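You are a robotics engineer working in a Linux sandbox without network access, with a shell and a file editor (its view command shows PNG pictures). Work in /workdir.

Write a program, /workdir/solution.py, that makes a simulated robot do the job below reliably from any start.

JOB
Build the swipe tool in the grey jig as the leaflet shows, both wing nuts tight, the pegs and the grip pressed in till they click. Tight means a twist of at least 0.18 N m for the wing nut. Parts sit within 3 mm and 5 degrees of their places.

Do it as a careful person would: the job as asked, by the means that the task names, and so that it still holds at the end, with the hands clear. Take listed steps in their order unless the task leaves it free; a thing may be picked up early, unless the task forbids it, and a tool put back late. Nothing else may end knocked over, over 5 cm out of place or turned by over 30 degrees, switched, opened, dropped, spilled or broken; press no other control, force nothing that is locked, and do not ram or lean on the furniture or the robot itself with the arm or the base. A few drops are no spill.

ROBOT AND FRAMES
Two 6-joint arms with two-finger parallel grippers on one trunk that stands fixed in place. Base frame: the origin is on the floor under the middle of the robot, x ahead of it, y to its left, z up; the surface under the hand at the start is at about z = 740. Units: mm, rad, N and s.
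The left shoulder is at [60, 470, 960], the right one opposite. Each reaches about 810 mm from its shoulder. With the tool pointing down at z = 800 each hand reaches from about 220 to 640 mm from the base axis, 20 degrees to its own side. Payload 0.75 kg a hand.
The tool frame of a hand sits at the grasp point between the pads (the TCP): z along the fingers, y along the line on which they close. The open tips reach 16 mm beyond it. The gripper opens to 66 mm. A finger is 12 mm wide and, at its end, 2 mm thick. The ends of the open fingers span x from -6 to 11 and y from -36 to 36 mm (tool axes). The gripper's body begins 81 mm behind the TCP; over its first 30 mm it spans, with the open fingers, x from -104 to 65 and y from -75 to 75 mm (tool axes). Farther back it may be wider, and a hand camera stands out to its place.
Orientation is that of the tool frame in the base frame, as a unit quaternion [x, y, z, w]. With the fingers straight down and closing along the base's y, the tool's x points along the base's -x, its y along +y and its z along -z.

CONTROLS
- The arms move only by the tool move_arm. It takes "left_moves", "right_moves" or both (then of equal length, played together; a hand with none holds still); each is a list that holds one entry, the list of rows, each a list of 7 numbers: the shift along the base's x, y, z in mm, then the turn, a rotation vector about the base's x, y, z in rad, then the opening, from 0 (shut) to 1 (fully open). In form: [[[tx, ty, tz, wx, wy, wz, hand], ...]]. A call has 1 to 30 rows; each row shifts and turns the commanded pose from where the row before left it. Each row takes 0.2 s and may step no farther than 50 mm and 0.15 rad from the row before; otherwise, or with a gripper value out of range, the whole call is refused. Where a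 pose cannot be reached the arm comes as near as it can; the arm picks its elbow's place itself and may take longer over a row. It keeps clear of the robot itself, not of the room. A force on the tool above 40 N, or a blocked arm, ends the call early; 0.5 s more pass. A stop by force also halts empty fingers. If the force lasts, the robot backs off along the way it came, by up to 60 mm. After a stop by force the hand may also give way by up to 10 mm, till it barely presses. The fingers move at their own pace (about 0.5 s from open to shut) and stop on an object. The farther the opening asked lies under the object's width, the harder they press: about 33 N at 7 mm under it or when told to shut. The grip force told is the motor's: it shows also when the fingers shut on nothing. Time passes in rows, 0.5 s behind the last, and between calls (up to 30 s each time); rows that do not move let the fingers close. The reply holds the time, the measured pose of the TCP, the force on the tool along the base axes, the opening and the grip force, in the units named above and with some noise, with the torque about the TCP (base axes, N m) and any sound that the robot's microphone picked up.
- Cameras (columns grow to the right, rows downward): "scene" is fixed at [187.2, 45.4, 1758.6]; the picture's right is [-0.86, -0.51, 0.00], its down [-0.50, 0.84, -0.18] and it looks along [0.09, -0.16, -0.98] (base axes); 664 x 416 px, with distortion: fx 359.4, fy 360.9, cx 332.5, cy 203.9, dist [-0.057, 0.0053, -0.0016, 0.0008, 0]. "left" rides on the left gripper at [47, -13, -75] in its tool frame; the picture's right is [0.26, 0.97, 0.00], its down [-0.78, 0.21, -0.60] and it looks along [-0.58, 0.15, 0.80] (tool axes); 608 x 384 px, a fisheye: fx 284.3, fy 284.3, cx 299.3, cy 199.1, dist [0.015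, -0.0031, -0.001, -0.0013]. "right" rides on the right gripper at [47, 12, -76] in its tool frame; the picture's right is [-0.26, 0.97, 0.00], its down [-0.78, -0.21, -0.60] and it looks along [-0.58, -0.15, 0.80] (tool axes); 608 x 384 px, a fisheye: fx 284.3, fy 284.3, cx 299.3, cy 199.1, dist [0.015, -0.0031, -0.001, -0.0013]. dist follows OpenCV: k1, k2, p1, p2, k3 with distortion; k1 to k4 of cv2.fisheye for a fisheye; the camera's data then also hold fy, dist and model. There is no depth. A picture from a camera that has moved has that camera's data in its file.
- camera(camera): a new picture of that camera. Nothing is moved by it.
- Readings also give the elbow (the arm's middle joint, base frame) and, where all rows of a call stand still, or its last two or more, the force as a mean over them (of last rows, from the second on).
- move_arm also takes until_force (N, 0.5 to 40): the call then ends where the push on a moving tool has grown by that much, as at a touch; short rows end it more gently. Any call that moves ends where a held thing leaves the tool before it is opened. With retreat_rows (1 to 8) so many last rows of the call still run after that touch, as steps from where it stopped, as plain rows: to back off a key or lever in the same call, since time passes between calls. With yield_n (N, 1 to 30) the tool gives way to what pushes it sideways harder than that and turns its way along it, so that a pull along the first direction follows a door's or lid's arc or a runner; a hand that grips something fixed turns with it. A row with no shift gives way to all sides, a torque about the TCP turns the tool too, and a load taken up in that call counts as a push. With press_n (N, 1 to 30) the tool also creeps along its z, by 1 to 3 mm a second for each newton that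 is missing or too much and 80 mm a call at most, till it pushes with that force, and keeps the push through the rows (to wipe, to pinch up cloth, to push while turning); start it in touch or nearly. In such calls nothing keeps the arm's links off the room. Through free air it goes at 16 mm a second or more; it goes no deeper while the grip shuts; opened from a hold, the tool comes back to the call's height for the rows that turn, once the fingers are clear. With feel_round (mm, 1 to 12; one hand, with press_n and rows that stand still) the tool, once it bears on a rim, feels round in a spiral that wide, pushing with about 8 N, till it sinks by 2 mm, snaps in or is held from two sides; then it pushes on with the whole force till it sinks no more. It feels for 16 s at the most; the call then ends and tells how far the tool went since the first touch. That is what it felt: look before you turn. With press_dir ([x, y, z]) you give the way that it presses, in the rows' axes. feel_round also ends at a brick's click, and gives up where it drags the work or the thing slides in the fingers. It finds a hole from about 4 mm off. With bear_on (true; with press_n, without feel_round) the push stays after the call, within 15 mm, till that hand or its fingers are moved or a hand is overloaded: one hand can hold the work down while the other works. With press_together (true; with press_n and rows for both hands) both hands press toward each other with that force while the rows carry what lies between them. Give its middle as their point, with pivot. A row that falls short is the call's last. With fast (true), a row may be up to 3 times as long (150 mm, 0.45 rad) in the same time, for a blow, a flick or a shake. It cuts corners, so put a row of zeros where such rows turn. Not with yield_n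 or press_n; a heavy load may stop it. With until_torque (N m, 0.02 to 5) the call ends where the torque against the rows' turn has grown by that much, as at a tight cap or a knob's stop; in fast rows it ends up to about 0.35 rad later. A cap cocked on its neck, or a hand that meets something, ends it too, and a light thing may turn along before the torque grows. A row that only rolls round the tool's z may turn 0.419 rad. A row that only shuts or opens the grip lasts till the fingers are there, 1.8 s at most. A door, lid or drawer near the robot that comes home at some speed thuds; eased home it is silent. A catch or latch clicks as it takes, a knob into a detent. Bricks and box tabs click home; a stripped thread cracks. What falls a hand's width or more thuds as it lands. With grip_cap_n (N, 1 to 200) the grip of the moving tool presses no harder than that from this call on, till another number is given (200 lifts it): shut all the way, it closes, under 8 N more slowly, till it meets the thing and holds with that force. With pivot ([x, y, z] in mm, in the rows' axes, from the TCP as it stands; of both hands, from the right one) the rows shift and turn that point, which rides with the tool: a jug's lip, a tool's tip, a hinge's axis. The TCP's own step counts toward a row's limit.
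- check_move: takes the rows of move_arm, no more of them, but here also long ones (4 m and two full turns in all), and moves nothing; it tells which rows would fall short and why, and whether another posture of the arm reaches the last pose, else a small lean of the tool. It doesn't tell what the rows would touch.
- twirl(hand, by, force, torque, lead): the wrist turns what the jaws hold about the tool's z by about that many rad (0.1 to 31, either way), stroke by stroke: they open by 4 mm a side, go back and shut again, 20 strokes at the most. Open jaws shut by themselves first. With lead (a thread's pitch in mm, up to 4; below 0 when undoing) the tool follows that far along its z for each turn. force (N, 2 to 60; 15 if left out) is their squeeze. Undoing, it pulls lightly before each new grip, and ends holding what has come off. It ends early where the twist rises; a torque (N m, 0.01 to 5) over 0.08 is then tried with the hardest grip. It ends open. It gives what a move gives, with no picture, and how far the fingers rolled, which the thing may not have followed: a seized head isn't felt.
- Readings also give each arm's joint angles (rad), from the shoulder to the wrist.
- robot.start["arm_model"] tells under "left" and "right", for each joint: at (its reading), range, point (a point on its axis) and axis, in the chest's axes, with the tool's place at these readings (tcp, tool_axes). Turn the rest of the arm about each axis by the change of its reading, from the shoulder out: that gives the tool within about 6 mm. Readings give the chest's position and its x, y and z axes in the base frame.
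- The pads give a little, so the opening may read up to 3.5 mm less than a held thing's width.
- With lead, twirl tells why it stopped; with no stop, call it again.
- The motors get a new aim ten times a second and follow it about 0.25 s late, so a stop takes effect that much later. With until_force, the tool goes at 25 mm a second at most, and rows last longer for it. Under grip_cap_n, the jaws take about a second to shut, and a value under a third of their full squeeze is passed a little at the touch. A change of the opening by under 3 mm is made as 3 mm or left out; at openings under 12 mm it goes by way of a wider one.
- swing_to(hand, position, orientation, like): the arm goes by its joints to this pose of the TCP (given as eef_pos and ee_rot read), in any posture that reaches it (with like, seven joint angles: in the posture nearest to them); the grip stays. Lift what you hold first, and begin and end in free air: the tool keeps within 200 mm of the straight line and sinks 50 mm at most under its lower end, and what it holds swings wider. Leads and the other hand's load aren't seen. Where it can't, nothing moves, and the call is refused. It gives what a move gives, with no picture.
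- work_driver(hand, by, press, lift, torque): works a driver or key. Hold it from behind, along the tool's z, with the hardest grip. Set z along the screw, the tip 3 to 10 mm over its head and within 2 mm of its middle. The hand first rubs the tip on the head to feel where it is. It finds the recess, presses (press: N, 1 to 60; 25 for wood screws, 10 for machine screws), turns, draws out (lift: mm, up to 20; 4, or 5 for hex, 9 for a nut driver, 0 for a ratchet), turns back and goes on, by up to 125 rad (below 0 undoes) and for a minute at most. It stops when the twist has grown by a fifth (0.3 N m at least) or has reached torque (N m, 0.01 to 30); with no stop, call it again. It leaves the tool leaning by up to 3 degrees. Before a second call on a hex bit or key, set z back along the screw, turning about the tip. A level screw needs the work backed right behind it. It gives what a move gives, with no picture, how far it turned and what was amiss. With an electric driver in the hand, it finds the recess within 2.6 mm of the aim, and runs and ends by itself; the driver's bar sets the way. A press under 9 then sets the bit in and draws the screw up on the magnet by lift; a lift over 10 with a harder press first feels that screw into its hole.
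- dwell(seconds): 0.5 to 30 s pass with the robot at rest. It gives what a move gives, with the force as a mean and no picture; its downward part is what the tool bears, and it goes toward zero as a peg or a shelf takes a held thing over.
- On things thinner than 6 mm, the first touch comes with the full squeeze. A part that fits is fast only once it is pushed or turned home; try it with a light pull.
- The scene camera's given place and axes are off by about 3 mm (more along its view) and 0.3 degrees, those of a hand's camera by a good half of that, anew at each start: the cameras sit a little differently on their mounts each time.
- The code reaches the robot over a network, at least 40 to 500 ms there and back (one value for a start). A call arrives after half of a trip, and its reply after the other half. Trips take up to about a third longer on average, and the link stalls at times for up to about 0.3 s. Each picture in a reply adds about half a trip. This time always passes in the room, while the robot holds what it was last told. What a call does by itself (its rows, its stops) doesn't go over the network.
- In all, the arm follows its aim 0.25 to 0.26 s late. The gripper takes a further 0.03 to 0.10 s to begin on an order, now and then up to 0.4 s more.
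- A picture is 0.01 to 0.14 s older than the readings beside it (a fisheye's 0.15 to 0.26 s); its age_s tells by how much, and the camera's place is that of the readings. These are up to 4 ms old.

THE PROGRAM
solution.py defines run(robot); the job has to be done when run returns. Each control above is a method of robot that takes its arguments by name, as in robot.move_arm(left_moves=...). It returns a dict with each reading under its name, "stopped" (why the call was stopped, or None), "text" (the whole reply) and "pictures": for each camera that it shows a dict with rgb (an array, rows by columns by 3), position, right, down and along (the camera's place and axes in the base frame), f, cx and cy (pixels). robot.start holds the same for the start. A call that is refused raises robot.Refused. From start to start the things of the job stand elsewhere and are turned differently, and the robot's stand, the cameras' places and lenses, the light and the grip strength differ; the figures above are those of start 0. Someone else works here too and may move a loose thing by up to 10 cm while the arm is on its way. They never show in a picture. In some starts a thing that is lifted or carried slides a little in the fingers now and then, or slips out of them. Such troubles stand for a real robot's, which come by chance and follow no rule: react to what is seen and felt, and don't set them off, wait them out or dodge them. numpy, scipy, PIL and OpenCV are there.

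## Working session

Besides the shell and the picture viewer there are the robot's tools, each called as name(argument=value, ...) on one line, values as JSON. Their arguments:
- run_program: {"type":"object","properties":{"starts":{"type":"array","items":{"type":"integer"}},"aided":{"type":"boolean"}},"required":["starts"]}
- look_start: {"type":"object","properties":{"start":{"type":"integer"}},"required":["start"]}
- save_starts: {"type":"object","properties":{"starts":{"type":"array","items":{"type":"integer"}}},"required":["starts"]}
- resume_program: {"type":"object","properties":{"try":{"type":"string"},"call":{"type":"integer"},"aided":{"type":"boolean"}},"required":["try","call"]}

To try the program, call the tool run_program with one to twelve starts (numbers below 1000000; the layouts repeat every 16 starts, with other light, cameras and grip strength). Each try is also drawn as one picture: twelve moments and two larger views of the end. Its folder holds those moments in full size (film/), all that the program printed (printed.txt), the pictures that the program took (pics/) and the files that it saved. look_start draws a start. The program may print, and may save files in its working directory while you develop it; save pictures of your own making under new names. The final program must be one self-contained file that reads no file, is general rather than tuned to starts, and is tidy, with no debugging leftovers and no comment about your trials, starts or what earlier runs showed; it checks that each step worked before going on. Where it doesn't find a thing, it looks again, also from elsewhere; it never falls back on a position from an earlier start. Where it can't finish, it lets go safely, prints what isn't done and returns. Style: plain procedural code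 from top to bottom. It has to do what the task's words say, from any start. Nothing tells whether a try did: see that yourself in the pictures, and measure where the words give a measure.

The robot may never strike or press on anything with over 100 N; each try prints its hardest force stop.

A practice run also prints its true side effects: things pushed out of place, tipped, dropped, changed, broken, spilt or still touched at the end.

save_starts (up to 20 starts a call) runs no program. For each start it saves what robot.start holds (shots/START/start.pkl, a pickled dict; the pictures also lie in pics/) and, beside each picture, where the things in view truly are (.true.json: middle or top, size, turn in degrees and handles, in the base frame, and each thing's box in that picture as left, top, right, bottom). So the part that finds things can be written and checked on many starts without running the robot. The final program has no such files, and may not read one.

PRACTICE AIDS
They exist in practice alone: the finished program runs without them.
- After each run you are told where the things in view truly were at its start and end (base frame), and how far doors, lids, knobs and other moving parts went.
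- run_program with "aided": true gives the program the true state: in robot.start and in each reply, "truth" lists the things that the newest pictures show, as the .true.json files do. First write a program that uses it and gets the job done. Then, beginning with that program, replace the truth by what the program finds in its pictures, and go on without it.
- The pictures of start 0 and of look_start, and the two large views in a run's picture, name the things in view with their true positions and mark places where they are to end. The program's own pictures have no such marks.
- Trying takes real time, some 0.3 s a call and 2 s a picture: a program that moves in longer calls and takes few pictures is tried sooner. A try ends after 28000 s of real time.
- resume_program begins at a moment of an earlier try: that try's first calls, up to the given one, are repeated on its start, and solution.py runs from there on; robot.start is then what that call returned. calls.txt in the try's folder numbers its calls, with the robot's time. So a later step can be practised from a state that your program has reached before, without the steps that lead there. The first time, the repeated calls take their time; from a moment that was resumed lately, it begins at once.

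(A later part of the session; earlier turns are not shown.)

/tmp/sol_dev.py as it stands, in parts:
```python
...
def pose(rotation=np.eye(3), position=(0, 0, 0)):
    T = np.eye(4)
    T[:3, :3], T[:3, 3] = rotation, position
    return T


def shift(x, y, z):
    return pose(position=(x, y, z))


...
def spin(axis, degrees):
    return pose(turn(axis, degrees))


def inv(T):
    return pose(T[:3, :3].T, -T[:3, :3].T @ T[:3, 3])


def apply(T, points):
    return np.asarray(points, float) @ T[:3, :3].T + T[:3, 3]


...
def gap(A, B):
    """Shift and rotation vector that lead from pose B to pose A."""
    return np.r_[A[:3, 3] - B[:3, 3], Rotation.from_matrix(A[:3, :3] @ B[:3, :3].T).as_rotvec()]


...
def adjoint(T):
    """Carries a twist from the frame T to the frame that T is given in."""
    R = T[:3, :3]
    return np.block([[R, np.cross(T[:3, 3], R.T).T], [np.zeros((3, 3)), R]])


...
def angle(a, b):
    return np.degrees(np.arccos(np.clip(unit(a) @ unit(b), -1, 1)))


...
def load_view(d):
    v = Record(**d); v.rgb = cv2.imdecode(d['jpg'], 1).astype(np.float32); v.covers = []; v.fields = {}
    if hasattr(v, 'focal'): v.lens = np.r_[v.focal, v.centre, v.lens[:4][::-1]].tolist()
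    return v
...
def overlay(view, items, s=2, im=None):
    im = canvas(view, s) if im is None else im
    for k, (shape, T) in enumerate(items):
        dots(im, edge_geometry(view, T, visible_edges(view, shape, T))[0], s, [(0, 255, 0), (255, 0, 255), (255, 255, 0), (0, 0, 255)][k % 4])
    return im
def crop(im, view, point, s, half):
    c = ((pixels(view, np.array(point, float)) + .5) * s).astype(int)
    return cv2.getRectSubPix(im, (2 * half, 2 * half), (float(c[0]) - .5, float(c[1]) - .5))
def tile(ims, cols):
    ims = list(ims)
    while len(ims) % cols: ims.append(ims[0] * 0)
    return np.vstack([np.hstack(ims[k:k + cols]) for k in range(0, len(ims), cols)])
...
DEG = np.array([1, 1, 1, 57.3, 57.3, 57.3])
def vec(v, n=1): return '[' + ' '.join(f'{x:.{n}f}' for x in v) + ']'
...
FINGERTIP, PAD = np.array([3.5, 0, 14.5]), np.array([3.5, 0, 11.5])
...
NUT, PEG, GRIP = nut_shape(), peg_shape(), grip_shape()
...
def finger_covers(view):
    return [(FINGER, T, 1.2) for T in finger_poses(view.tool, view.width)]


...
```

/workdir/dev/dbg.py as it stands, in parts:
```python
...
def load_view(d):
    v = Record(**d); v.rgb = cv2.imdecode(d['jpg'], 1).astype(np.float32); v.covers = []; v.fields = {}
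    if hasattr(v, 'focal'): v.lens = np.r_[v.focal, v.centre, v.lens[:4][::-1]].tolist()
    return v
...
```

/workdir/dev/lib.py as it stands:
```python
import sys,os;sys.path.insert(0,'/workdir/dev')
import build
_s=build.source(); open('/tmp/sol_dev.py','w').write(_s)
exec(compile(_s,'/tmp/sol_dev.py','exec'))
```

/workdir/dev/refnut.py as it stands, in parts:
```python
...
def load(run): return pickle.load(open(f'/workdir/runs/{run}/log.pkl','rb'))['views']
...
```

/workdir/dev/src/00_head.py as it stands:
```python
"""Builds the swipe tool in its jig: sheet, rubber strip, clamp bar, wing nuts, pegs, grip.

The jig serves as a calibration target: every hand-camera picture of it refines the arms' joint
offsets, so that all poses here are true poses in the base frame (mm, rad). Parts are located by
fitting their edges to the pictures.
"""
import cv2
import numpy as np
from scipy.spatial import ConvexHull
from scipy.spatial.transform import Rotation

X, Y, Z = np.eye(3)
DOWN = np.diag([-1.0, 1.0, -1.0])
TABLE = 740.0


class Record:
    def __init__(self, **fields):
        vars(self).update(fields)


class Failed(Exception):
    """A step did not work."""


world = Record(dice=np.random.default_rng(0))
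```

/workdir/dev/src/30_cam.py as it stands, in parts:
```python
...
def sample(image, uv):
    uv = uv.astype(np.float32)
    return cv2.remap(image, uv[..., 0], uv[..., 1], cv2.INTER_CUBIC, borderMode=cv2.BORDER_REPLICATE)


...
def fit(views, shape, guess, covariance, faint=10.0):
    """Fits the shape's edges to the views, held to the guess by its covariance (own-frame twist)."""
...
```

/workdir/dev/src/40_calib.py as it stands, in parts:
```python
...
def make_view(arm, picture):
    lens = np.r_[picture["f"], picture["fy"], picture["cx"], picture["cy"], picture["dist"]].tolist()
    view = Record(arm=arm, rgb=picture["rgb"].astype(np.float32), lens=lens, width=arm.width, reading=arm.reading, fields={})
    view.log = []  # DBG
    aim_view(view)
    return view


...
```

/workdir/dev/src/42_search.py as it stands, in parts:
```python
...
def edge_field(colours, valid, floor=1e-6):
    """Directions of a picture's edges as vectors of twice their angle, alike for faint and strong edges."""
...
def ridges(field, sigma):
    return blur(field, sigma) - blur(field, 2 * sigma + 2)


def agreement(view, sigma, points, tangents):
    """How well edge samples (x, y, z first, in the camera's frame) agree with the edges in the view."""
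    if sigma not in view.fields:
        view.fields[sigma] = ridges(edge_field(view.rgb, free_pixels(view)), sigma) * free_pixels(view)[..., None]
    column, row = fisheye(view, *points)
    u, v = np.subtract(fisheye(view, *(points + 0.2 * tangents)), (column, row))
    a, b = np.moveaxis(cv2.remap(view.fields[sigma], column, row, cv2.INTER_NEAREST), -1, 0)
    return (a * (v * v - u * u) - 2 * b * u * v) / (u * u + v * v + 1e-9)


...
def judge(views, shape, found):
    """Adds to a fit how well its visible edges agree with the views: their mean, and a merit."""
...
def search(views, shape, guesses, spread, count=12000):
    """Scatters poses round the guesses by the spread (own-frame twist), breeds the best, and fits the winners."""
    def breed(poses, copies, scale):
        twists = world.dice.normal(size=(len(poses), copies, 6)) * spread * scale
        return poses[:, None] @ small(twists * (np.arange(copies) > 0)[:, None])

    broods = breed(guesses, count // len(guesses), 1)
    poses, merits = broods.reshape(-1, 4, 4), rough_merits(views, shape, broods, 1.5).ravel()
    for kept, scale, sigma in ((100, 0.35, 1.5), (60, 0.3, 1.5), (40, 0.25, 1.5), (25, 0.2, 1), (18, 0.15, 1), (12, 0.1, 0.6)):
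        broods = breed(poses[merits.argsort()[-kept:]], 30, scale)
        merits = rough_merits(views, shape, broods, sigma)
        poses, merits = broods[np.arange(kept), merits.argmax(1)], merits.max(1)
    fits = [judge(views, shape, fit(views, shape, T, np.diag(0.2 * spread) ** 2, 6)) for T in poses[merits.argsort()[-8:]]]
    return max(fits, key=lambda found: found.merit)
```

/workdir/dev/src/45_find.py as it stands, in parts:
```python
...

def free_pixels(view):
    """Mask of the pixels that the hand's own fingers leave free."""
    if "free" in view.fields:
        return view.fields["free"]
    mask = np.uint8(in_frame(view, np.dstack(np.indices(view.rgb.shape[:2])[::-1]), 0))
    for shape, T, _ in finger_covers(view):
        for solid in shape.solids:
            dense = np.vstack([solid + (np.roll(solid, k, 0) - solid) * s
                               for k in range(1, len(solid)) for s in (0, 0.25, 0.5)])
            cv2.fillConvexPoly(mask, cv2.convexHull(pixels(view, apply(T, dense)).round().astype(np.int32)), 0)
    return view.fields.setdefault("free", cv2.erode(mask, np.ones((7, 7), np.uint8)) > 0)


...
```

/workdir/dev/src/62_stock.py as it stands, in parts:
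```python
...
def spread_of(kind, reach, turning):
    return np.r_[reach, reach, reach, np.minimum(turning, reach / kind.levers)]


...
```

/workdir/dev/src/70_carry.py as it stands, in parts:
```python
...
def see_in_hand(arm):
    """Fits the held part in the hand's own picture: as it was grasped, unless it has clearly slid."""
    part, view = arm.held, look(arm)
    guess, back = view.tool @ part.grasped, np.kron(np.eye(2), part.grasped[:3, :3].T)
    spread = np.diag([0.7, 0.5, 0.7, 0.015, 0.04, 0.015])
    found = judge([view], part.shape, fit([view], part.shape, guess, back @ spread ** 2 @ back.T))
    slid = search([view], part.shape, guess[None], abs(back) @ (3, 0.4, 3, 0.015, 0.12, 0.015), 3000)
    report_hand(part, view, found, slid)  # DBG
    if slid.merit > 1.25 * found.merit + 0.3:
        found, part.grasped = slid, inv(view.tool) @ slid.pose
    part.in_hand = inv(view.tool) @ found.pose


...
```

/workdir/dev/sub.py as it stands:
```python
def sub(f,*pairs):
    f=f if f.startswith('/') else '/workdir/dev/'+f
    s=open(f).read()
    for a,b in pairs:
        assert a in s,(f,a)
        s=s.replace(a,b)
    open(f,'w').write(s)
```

```bash
cd /workdir/dev; cp -r src /tmp/src_bak_029; python3 - <<'E'
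from sub import sub
sub('src/00_head.py',("import cv2\n","from functools import lru_cache\n\nimport cv2\n"))
sub('src/30_cam.py',("    return cv2.remap(image, uv[..., 0], uv[..., 1], cv2.INTER_CUBIC, borderMode=cv2.BORDER_REPLICATE)",
 "    return np.float32(cv2.remap(image, uv[..., 0], uv[..., 1], cv2.INTER_CUBIC, borderMode=cv2.BORDER_REPLICATE))"))
sub('src/40_calib.py',('rgb=picture["rgb"].astype(np.float32), lens=lens, width=arm.width, reading=arm.reading, fields={})','rgb=picture["rgb"], lens=lens, width=arm.width, reading=arm.reading)'))
sub('src/42_search.py',('''def agreement(view, sigma, points, tangents):
    """How well edge samples (x, y, z first, in the camera's frame) agree with the edges in the view."""
    if sigma not in view.fields:
        view.fields[sigma] = ridges(edge_field(view.rgb, free_pixels(view)), sigma) * free_pixels(view)[..., None]
''','''@lru_cache(24)
def view_ridges(view, sigma):
    return ridges(edge_field(np.float32(view.rgb), free_pixels(view)), sigma) * free_pixels(view)[..., None]


def agreement(view, sigma, points, tangents):
    """How well edge samples (x, y, z first, in the camera's frame) agree with the edges in the view."""
'''),("cv2.remap(view.fields[sigma], column","cv2.remap(view_ridges(view, sigma), column"),
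('''by the spread (own-frame twist), breeds''','''by the spread (columns of own-frame twists), breeds'''),
("* spread * scale","@ spread.T * scale"),("np.diag(0.2 * spread) ** 2, 6)","0.04 * spread @ spread.T, 6)"))
sub('src/45_find.py',('def free_pixels(view):','@lru_cache(64)\ndef free_pixels(view):'),('''    if "free" in view.fields:
        return view.fields["free"]
''',''),('''view.fields.setdefault("free", cv2.erode(mask, np.ones((7, 7), np.uint8)) > 0)''','cv2.erode(mask, np.ones((7, 7), np.uint8)) > 0'))
sub('src/62_stock.py',("return np.r_[reach, reach, reach, np.minimum(turning, reach / kind.levers)]","return np.diag(np.r_[reach, reach, reach, np.minimum(turning, reach / kind.levers)])"))
sub('src/70_carry.py',('''    guess, back = view.tool @ part.grasped, np.kron(np.eye(2), part.grasped[:3, :3].T)
    spread = np.diag([0.7, 0.5, 0.7, 0.015, 0.04, 0.015])
    found = judge([view], part.shape, fit([view], part.shape, guess, back @ spread ** 2 @ back.T))
    slid = search([view], part.shape, guess[None], abs(back) @ (3, 0.4, 3, 0.015, 0.12, 0.015), 3000)
''','''    pads, held = view.tool @ shift(*PAD), shift(*-PAD) @ part.grasped
    spread = adjoint(inv(held)) * (0.7, 0.5, 0.7, 0.015, 0.04, 0.015)
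    found = judge([view], part.shape, fit([view], part.shape, pads @ held, spread @ spread.T))
    swung = np.array([pads @ spin(Y, swing) @ held for swing in ([0] if part.kind.long else range(-30, 31, 10))])
    slid = search([view], part.shape, swung, spread * (3.5, 0.8, 3.5, 1, 3, 1), 3000)
'''))
sub('dbg.py',("v.rgb = cv2.imdecode(d['jpg'], 1).astype(np.float32)","v.rgb = cv2.imdecode(d['jpg'], 1)"))
E
sed -n 76,118p ../runs/029_start41/debug.txt | grep "hand"; python3 show.py 029_start41 "118,120,121,124,126,127,129,132,135,138,139,215" 3 220
```

```text
#358 v118   hand 0.79 0.24 2.6 [0.1 0.0 -0.3 0.4 -0.1 -0.5] (2.6) cal true[-1 0 -0] tilt 1
#360 v119   hand 0.72 0.18 1.9 [0.1 0.2 -0.0 0.2 1.2 -0.1] (2.1) cal true[-0 0 -1] tilt 1
#363 v120   hand 0.69 0.18 1.9 [0.1 0.1 0.0 0.3 1.1 -0.2] (2.0) cal true[-1 0 -1] tilt 2
#374 v121   hand 0.65 0.18 2.0 [-0.9 0.1 -0.5 0.3 -3.6 -0.2] (2.7) cal true[-1 0 -0] tilt 8
#377 v122   hand 0.62 0.18 2.0 [-0.9 0.0 -0.4 0.5 -3.5 -0.8] (2.3) cal true[-1 -0 -0] tilt 5
#380 v123   hand 0.60 0.16 1.8 [-0.9 -0.0 -0.3 0.5 -3.4 -0.7] (2.0) cal true[-1 0 -0] tilt 5
#391 v124   hand 0.49 0.06 0.7 [-0.8 0.2 -0.4 0.1 -0.7 0.1] SLID 1.5 [0.3 0.0 -3.7 2.5 -4.7 0.2] cal true[-0 -1 -4] tilt 9
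#394 v125   hand 0.53 0.12 1.3 [0.0 0.2 0.1 0.0 -1.4 0.1] (1.8) cal true[-1 -0 -4] tilt 8
#397 v126   hand 0.47 0.12 1.3 [0.0 0.2 0.0 0.2 -1.6 -0.0] (1.5) cal true[-1 -1 -4] tilt 6
#408 v127   hand 0.49 0.13 1.3 [-0.3 0.3 0.1 0.4 0.2 -0.0] SLID 2.0 [-1.0 0.5 1.5 1.9 0.5 1.0] cal true[-1 0 2] tilt 19
#411 v128   hand 0.59 0.17 1.8 [0.0 -0.2 0.1 0.4 0.4 -0.7] (2.2) cal true[-0 1 2] tilt 23
#415 v129   hand 0.56 0.19 2.0 [0.0 -0.2 0.1 0.4 0.3 -0.8] (2.2) cal true[-1 0 2] tilt 23
#422 v130   hand 0.59 0.19 2.0 [-0.0 -0.3 0.1 -0.3 0.5 0.0] (2.3) cal true[0 0 2] tilt 24
#425 v131   hand 0.55 0.17 1.8 [-0.0 -0.2 -0.1 -0.1 0.3 -0.3] (1.7) cal true[-0 1 2] tilt 24
#428 v132   hand 0.57 0.18 1.9 [-0.1 -0.2 0.1 -0.3 0.5 0.1] (2.0) cal true[-1 1 2] tilt 24
#438 v133   hand 0.56 0.19 2.0 [-0.0 -0.1 0.1 0.1 -0.0 -0.1] (2.1) cal true[-0 1 2] tilt 25
#441 v134   hand 0.59 0.14 1.4 [0.0 -0.2 -0.1 -0.0 -0.0 -0.2] (1.5) cal true[0 0 3] tilt 25
#444 v135   hand 0.58 0.16 1.7 [0.0 -0.3 0.1 0.0 0.1 -0.3] (1.8) cal true[0 1 2] tilt 25
#452 v136   hand 0.52 0.17 1.8 [-0.0 -0.2 0.1 -0.0 -0.0 -0.1] (1.8) cal true[-1 0 2] tilt 25
#455 v137   hand 0.52 0.14 1.5 [-0.0 -0.2 -0.0 -0.1 -0.3 -0.2] (1.4) cal true[0 0 2] tilt 25
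#458 v138   hand 0.57 0.16 1.7 [-0.0 -0.2 0.1 0.1 -0.1 -0.2] (1.7) cal true[-0 0 2] tilt 25
#466 v139   hand 0.37 0.07 0.7 [0.1 -0.2 -0.0 -0.5 -0.8 0.6] (1.0) cal true[-0 0 4] tilt 31
```

View /tmp/m.png

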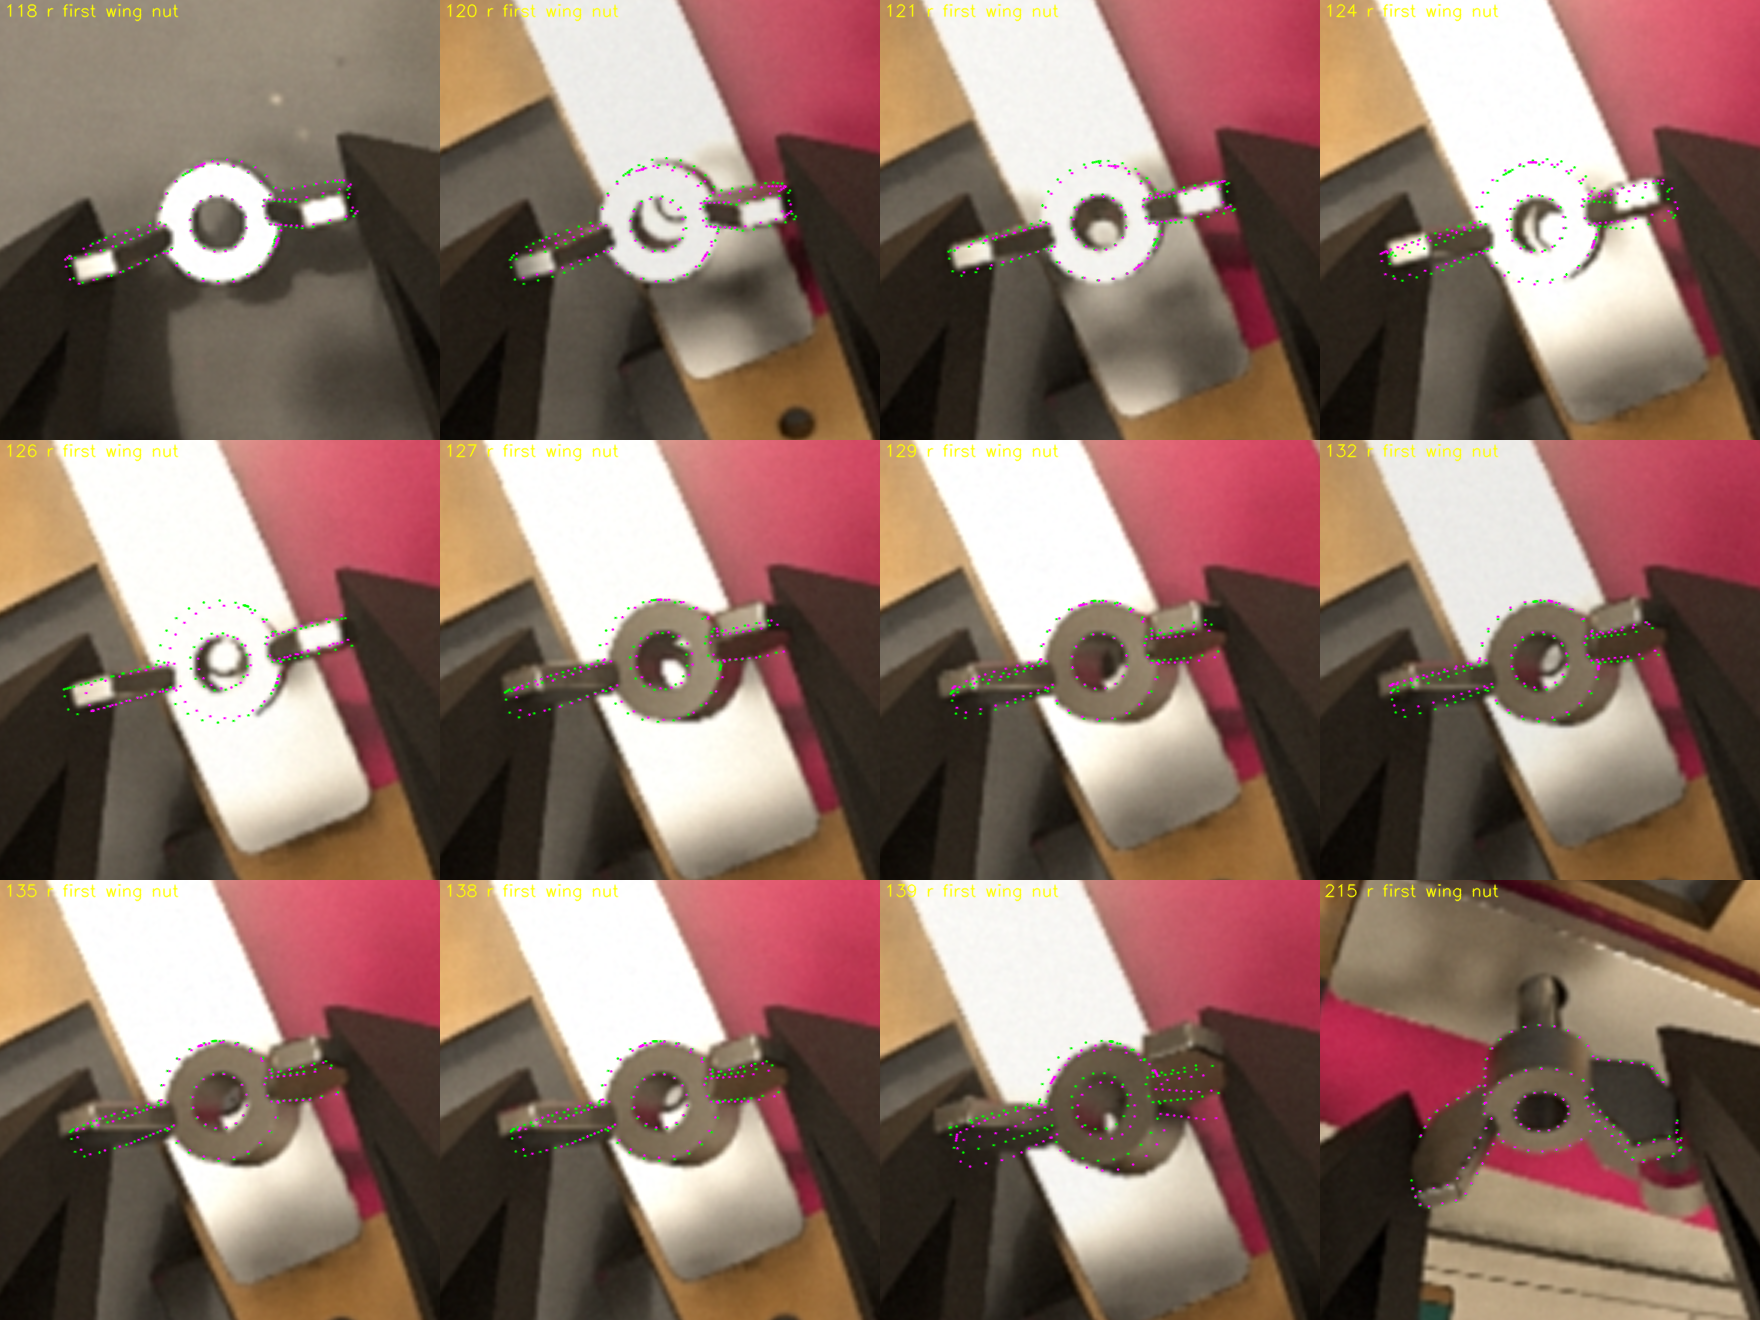

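```bash
cd /workdir/dev; cat > /tmp/t.py <<'E'
exec(open('/workdir/dev/lib.py').read())
L=pickle.load(open('/workdir/runs/029_start41/log.pkl','rb')); V=L['views']
ims=[]
for seq in (range(118,140),range(213,217),range(227,231)):
    grasped=inv(V[seq[0]]['tool'])@V[seq[0]]['fits'][0][1]; first=grasped
    for k in seq:
        view=load_view(V[k]); view.covers=finger_covers(view)
        pads, held = view.tool @ shift(*PAD), shift(*-PAD) @ grasped
        spread = adjoint(inv(held)) * (0.7, 0.5, 0.7, 0.015, 0.04, 0.015)
        found = judge([view], NUT, fit([view], NUT, pads @ held, spread @ spread.T))
        swung = np.array([pads @ spin(Y, swing) @ held for swing in range(-30, 31, 10)])
        slid = search([view], NUT, swung, spread * (3.5, 0.8, 3.5, 1, 3, 1), 3000)
        took=slid.merit > 1.25 * found.merit + 0.3
        rel=lambda T: vec(gap(inv(pads)@T@inv(shift(*-PAD)@first),np.eye(4))*DEG)
        print(k,f'{found.merit:.1f}',rel(found.pose),f'{slid.merit:.1f}',rel(slid.pose),'TOOK'*int(took))
        if took: found=slid; grasped=inv(view.tool)@slid.pose
E
python3 /tmp/t.py
```

```text
118 2.7 [0.1 0.0 -0.2 0.2 -0.0 -0.2] 2.6 [-0.1 -0.0 0.1 -1.1 -1.2 -1.2] 
119 1.9 [0.1 0.2 0.1 -0.1 1.3 0.3] 2.0 [-1.6 -0.1 3.0 -1.1 -0.7 -1.2] 
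120 1.9 [0.0 0.2 0.1 -0.0 1.1 0.2] 2.0 [-1.8 -0.6 3.2 -0.3 -1.0 -0.9] 
121 2.4 [-0.5 0.1 -0.3 0.0 -4.3 -0.3] 2.9 [-3.6 -0.9 4.8 0.7 -9.3 1.0] 
122 2.1 [-0.5 0.1 -0.2 0.2 -4.1 -0.2] 2.1 [-1.6 -0.3 1.2 0.1 -8.9 0.7] 
123 1.8 [-0.6 0.0 -0.1 0.2 -4.3 -0.2] 2.0 [-2.3 -0.7 2.8 1.2 -6.4 0.8] 
124 1.0 [-0.7 0.1 -0.5 0.2 -1.8 0.0] 1.5 [-1.8 0.1 0.3 0.0 -12.5 -0.4] 
125 1.3 [-0.7 0.2 -0.2 -0.0 -2.0 0.2] 1.6 [-2.2 -0.1 1.3 -0.3 -12.6 0.5] 
126 1.1 [-0.6 0.3 -0.1 -0.3 -1.1 0.4] 1.4 [0.5 0.7 -2.1 1.0 -5.4 -0.3] 
127 1.7 [-0.8 0.7 -0.3 0.3 -1.2 -0.1] 2.1 [-2.2 0.3 1.4 1.1 -6.8 1.2] 
128 1.0 [-0.8 0.8 -0.2 0.2 -0.7 0.1] 2.0 [-2.9 0.1 2.3 -1.0 -9.1 1.6] TOOK
129 2.1 [-2.4 0.6 2.5 -1.2 -7.4 1.9] 2.3 [-3.0 0.3 3.8 -1.1 -6.6 1.5] 
130 2.1 [-2.5 0.5 2.4 -1.2 -9.0 1.7] 2.2 [-2.2 0.4 1.5 -0.7 -10.1 1.8] 
131 1.5 [-2.8 0.1 2.1 -0.9 -10.9 1.3] 1.7 [-2.6 0.5 2.0 -1.3 -10.5 1.6] 
132 2.0 [-2.7 0.5 2.3 -1.0 -10.3 1.5] 2.1 [-1.8 0.6 0.5 -1.6 -10.2 1.4] 
133 2.0 [-2.5 0.5 2.5 -1.1 -8.9 1.5] 2.2 [-2.5 0.5 1.8 -1.6 -11.2 1.0] 
134 1.5 [-2.5 0.5 2.6 -1.2 -8.3 1.7] 1.7 [-2.2 0.7 1.5 -2.0 -10.0 0.9] 
135 1.9 [-2.6 0.5 2.4 -1.2 -8.7 1.9] 2.0 [-2.4 0.4 1.9 -0.9 -10.4 1.2] 
136 1.8 [-2.4 0.6 2.4 -1.3 -7.8 1.7] 2.0 [-2.7 0.4 2.2 -0.5 -10.5 1.3] 
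137 1.3 [-2.6 0.7 2.5 -1.2 -8.4 1.8] 1.4 [-1.9 1.1 0.7 -1.8 -10.5 1.5] 
138 1.8 [-2.5 0.6 2.5 -1.2 -7.6 1.8] 1.7 [-2.7 0.6 2.5 -0.9 -10.0 1.3] 
139 1.2 [-2.5 0.3 2.6 -1.0 -6.6 1.7] 1.5 [-5.3 -0.3 8.6 -0.0 -4.2 1.9] 
213 2.7 [-0.0 -0.0 0.1 -0.0 -0.2 -0.0] 2.8 [-0.5 -0.1 1.1 1.3 0.5 0.7] 
214 2.8 [-0.1 -0.1 0.1 0.0 -0.1 -0.1] 2.9 [-0.4 -0.3 0.8 0.9 0.5 0.5] 
215 2.9 [-0.0 -0.1 0.1 -0.3 0.4 -0.1] 2.9 [-0.2 -0.1 0.5 0.9 0.4 1.0] 
216 2.7 [-0.1 -0.0 0.0 -0.1 -0.3 -0.0] 2.7 [-0.1 -0.1 -0.2 0.2 0.7 -1.0] 
227 2.4 [0.2 -0.1 0.1 0.1 3.3 0.0] 2.7 [0.1 -0.2 0.5 1.2 6.0 1.7] 
228 1.9 [0.5 -0.2 0.2 0.2 3.5 -0.6] 2.7 [-0.0 -0.2 1.2 1.2 11.3 -0.1] 
229 1.9 [0.5 -0.3 0.2 0.1 3.8 -0.6] 2.6 [0.9 -0.1 -0.9 0.7 9.8 0.6] 
230 2.2 [0.7 -0.2 0.1 0.3 4.0 -0.5] 2.8 [0.6 -0.1 -0.2 1.3 9.8 1.4] 
```

```bash
cd /workdir/dev; cat > /tmp/t.py <<'E'
exec(open('/workdir/dev/lib.py').read())
L=pickle.load(open('/workdir/runs/029_start41/log.pkl','rb')); V=L['views']
ims=[]
first=inv(V[118]['tool'])@V[118]['fits'][0][1]
for k in (132,138,139):
    view=load_view(V[k]); view.covers=finger_covers(view)
    pads, held = view.tool @ shift(*PAD), shift(*-PAD) @ first
    spread = adjoint(inv(held)) * (1.5, 0.7, 1.5, 0.03, 0.04, 0.03)
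    for a in (-10,-20,-28,-36):
        f = judge([view], NUT, fit([view], NUT, pads @ spin(Y,a) @ held, spread @ spread.T,6))
        rel=lambda T: vec(gap(inv(pads)@T@inv(held),np.eye(4))*DEG)
        print(k,a,f'{f.merit:.1f} {f.share:.2f}',rel(f.pose), 'tilt',angle(f.pose[:3,2],Z).round())
        ims.append(crop(overlay(view,[(NUT,f.pose)],4),view,apply(f.pose,(0,0,9)),4,230))
cv2.imwrite('/tmp/m.png',tile(ims,4))
E
python3 /tmp/t.py
```

```text
132 -10 0.6 0.38 [-0.6 0.6 -0.4 0.7 -10.9 -1.1] tilt 8.0
132 -20 0.9 0.38 [-0.4 -0.3 -0.6 0.0 -20.9 2.0] tilt 17.0
132 -28 0.3 0.47 [-0.2 -0.4 0.0 -1.0 -28.3 0.6] tilt 25.0
132 -36 0.4 0.44 [0.2 -0.2 0.2 0.5 -36.1 -0.0] tilt 32.0
138 -10 1.5 0.56 [-1.2 0.7 -0.7 -0.2 -11.0 1.1] tilt 8.0
138 -20 0.6 0.45 [-0.4 -0.1 -0.3 -0.4 -21.7 1.8] tilt 18.0
138 -28 0.2 0.44 [-0.2 -0.3 0.0 -1.1 -28.2 0.4] tilt 25.0
138 -36 0.2 0.37 [0.0 -0.0 0.3 0.7 -35.5 0.4] tilt 32.0
139 -10 0.5 0.33 [-0.0 0.0 -0.1 0.1 -10.5 -0.2] tilt 7.0
139 -20 0.4 0.37 [0.7 -0.2 -0.5 -0.7 -22.3 0.9] tilt 18.0
139 -28 0.7 0.37 [-0.2 -0.5 -0.0 0.4 -26.7 1.9] tilt 22.0
139 -36 0.4 0.29 [0.3 -0.6 -0.1 0.3 -35.7 1.0] tilt 31.0
```

View /tmp/m.png

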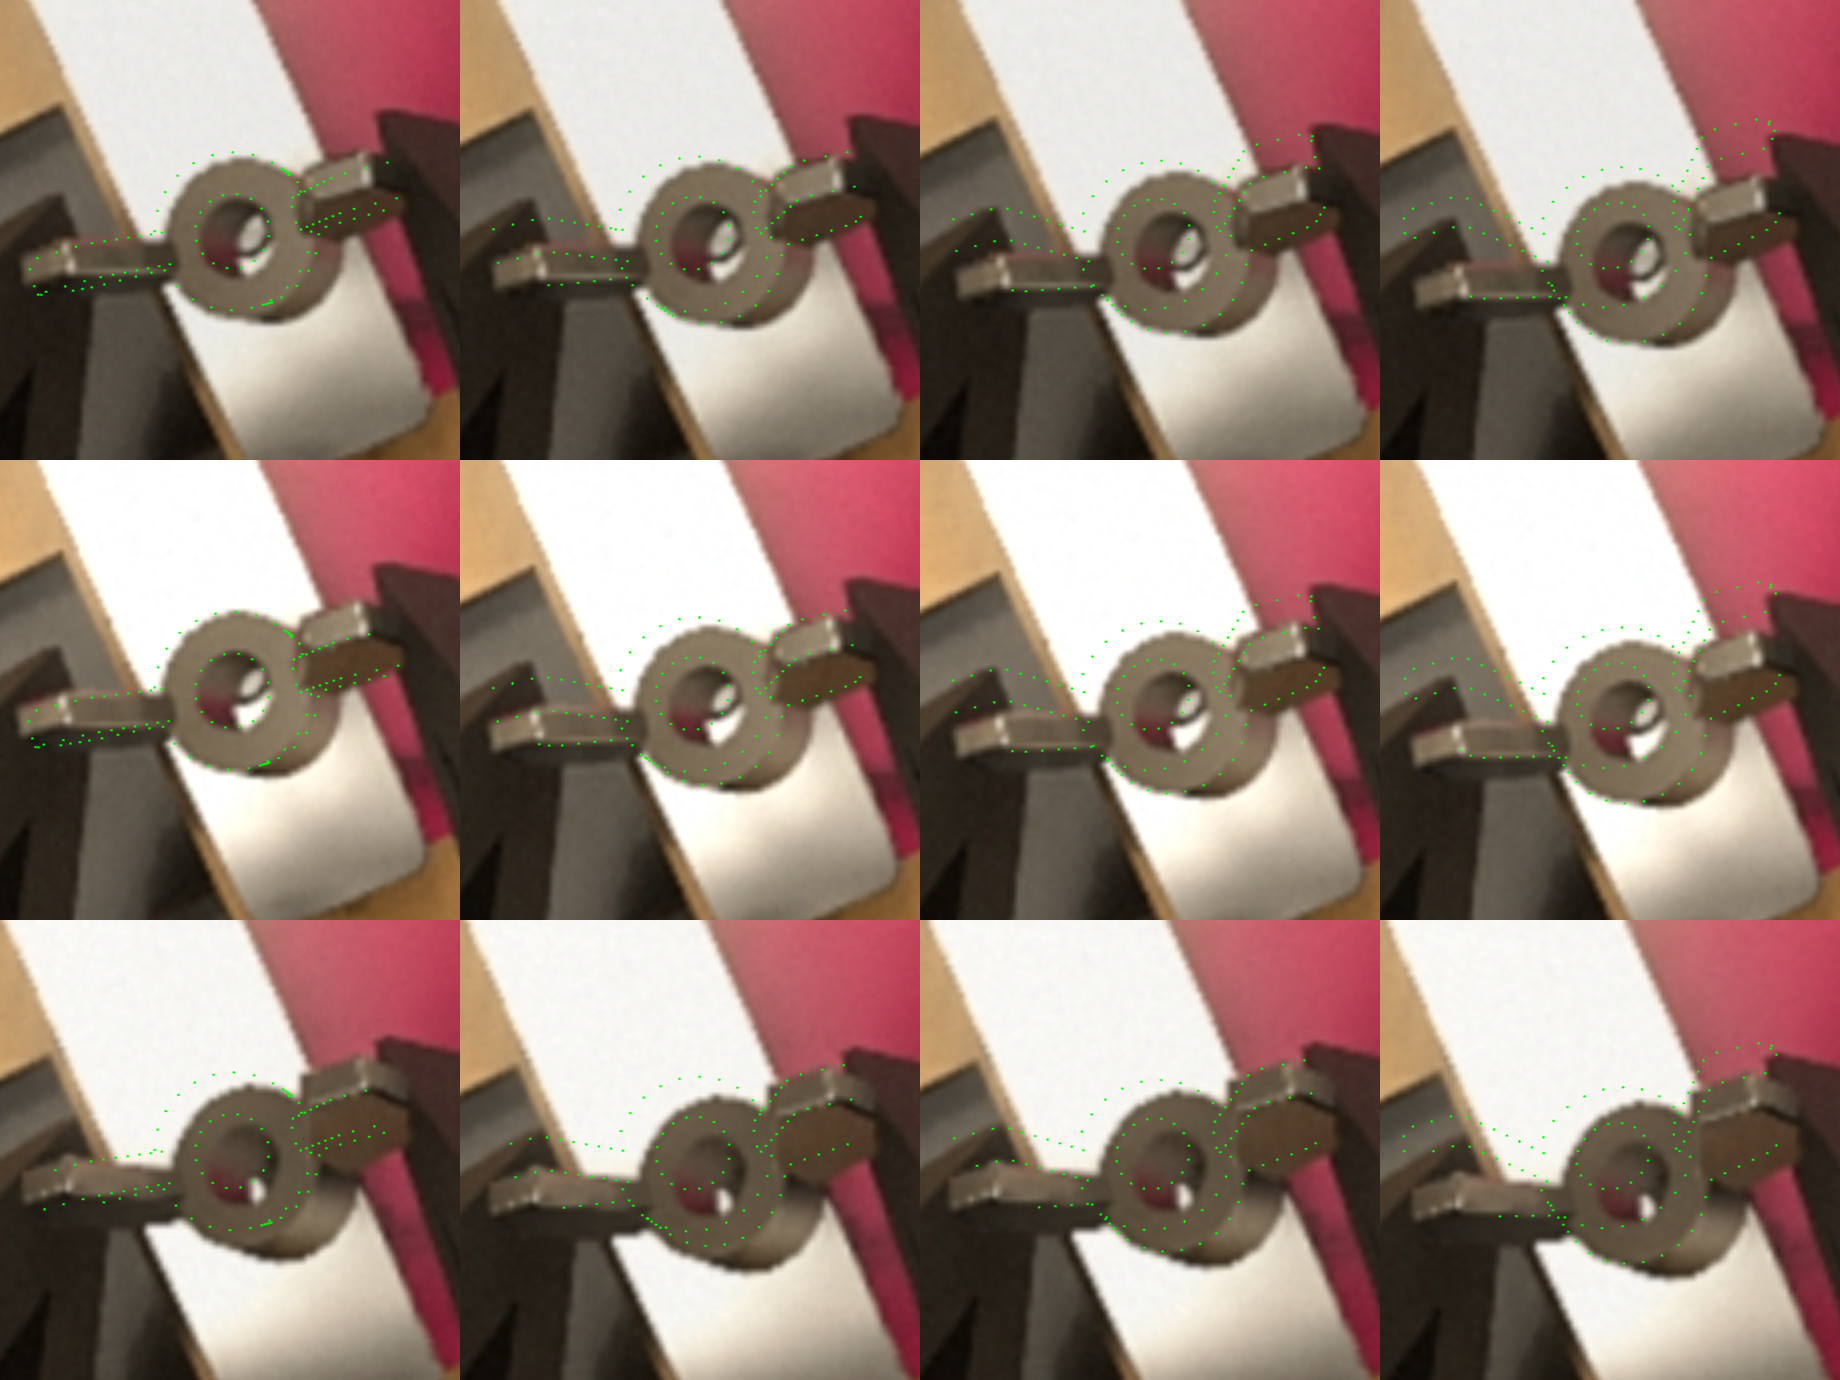

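```bash
cd /workdir/dev; cat > /tmp/t.py <<'E'
exec(open('/workdir/dev/lib.py').read())
L=pickle.load(open('/workdir/runs/029_start41/log.pkl','rb')); V=L['views']
ims=[]
for seq in (range(118,140),range(213,217),range(227,231)):
    grasped=inv(V[seq[0]]['tool'])@V[seq[0]]['fits'][0][1]; first=grasped
    for k in seq:
        view=load_view(V[k]); view.covers=finger_covers(view)
        pads, held = view.tool @ shift(*PAD), shift(*-PAD) @ grasped
        spread = adjoint(inv(held)) * (0.7, 0.5, 0.7, 0.015, 0.04, 0.015)
        found = judge([view], NUT, fit([view], NUT, pads @ held, spread @ spread.T))
        slid = search([view], NUT, (pads@held)[None], adjoint(inv(held)) * (2, 0.4, 2, 0.15, 0.2, 0.15), 6000)
        took=slid.merit > 1.25 * found.merit + 0.3
        rel=lambda T: vec(gap(inv(pads)@T@inv(shift(*-PAD)@first),np.eye(4))*DEG)
        print(k,f'{found.merit:.1f}',rel(found.pose),f'{slid.merit:.1f}',rel(slid.pose),'tilt',angle(slid.pose[:3,2],Z).round(),'TOOK'*int(took))
        if took: found=slid; grasped=inv(view.tool)@slid.pose
E
python3 /tmp/t.py
```

```text
118 2.7 [0.1 0.0 -0.2 0.2 -0.0 -0.2] 2.4 [0.9 0.0 -2.2 8.3 -2.2 5.5] tilt 11.0 
119 1.9 [0.1 0.2 0.1 -0.1 1.3 0.3] 2.2 [-0.4 0.2 0.8 -4.1 -1.4 -1.7] tilt 4.0 
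120 1.9 [0.0 0.2 0.1 -0.0 1.1 0.2] 1.3 [-0.7 0.3 0.6 -11.3 4.1 1.8] tilt 10.0 
121 2.4 [-0.5 0.1 -0.3 0.0 -4.3 -0.3] 2.8 [-0.9 -0.1 -0.0 4.3 -6.2 2.0] tilt 8.0 
122 2.1 [-0.5 0.1 -0.2 0.2 -4.1 -0.2] 2.2 [-1.4 -0.4 1.0 6.0 -6.3 3.1] tilt 8.0 
123 1.8 [-0.6 0.0 -0.1 0.2 -4.3 -0.2] 2.0 [-0.2 0.1 -1.0 2.7 -5.7 1.4] tilt 4.0 
124 1.0 [-0.7 0.1 -0.5 0.2 -1.8 0.0] 1.6 [-2.0 0.4 2.2 -13.5 -5.6 -7.5] tilt 16.0 TOOK
125 1.6 [-2.0 0.4 2.2 -13.5 -5.4 -7.4] 1.6 [-2.1 -0.3 2.2 -9.7 -5.6 -6.0] tilt 13.0 
126 1.6 [-1.9 0.7 2.2 -13.7 -5.4 -7.1] 1.3 [-2.0 0.7 2.5 -15.2 -6.8 -7.0] tilt 19.0 
127 1.3 [-2.5 0.5 1.9 -13.5 -4.4 -7.4] 2.5 [-2.2 1.2 0.1 -12.0 -18.0 -5.9] tilt 20.0 TOOK
128 2.1 [-2.0 1.4 -0.2 -12.0 -19.2 -6.2] 2.3 [-0.9 1.6 -2.0 -13.0 -19.0 -6.5] tilt 24.0 
129 2.4 [-2.0 1.4 -0.2 -11.9 -18.9 -6.0] 2.6 [-1.0 1.4 -1.9 -11.8 -18.5 -5.5] tilt 23.0 
130 2.4 [-2.0 1.4 -0.4 -11.9 -20.4 -6.1] 2.7 [-0.6 1.4 -2.7 -10.2 -19.4 -5.1] tilt 22.0 
131 2.2 [-2.2 1.4 -0.3 -11.9 -20.4 -6.5] 2.2 [-1.7 1.3 -1.0 -13.8 -20.9 -7.8] tilt 26.0 
132 2.1 [-2.1 1.4 -0.3 -11.9 -20.3 -6.3] 2.6 [-0.6 1.6 -2.8 -11.2 -19.4 -6.0] tilt 23.0 
133 2.5 [-2.1 1.4 -0.4 -11.8 -21.0 -6.5] 2.7 [-0.8 1.3 -2.3 -9.0 -20.8 -6.6] tilt 23.0 
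134 2.1 [-2.2 1.4 -0.2 -11.8 -21.0 -6.7] 2.3 [-1.3 1.7 -1.8 -12.6 -20.2 -7.0] tilt 25.0 
135 2.2 [-2.1 1.4 -0.4 -11.8 -20.9 -6.5] 2.5 [-1.8 1.2 -0.8 -10.1 -20.9 -5.9] tilt 23.0 
136 2.4 [-2.2 1.4 -0.3 -11.9 -21.1 -6.5] 2.9 [-0.4 1.7 -3.3 -11.7 -20.6 -6.6] tilt 24.0 
137 2.2 [-2.2 1.4 -0.3 -11.9 -21.0 -6.6] 2.6 [-1.0 1.6 -2.1 -10.7 -21.5 -7.3] tilt 24.0 
138 2.4 [-2.2 1.4 -0.3 -11.8 -21.2 -6.7] 2.7 [-0.5 1.6 -3.0 -11.4 -20.2 -6.2] tilt 23.0 
139 1.0 [-1.9 1.2 0.4 -12.3 -17.7 -5.3] 2.3 [-0.4 1.8 -4.1 -14.0 -28.8 -7.7] tilt 32.0 TOOK
213 2.7 [-0.0 -0.0 0.1 -0.0 -0.2 -0.0] 2.6 [-0.5 -0.1 0.7 1.2 2.4 0.4] tilt 2.0 
214 2.8 [-0.1 -0.1 0.1 0.0 -0.1 -0.1] 3.0 [-0.3 -0.2 0.7 0.3 0.4 -0.2] tilt 0.0 
215 2.9 [-0.0 -0.1 0.1 -0.3 0.4 -0.1] 2.9 [-0.4 -0.2 0.9 0.2 0.7 0.1] tilt 1.0 
216 2.7 [-0.1 -0.0 0.0 -0.1 -0.3 -0.0] 2.7 [-0.2 -0.1 0.3 0.1 -0.4 -0.2] tilt 1.0 
227 2.4 [0.2 -0.1 0.1 0.1 3.3 0.0] 2.8 [0.4 -0.0 -0.2 2.7 6.4 2.8] tilt 16.0 
228 1.9 [0.5 -0.2 0.2 0.2 3.5 -0.6] 2.6 [0.3 -0.2 0.3 3.8 10.5 3.5] tilt 4.0 
229 1.9 [0.5 -0.3 0.2 0.1 3.8 -0.6] 2.6 [0.6 -0.1 -0.2 0.5 11.8 1.1] tilt 2.0 
230 2.2 [0.7 -0.2 0.1 0.3 4.0 -0.5] 2.7 [1.0 0.1 -1.1 1.5 9.6 1.6] tilt 1.0 
```

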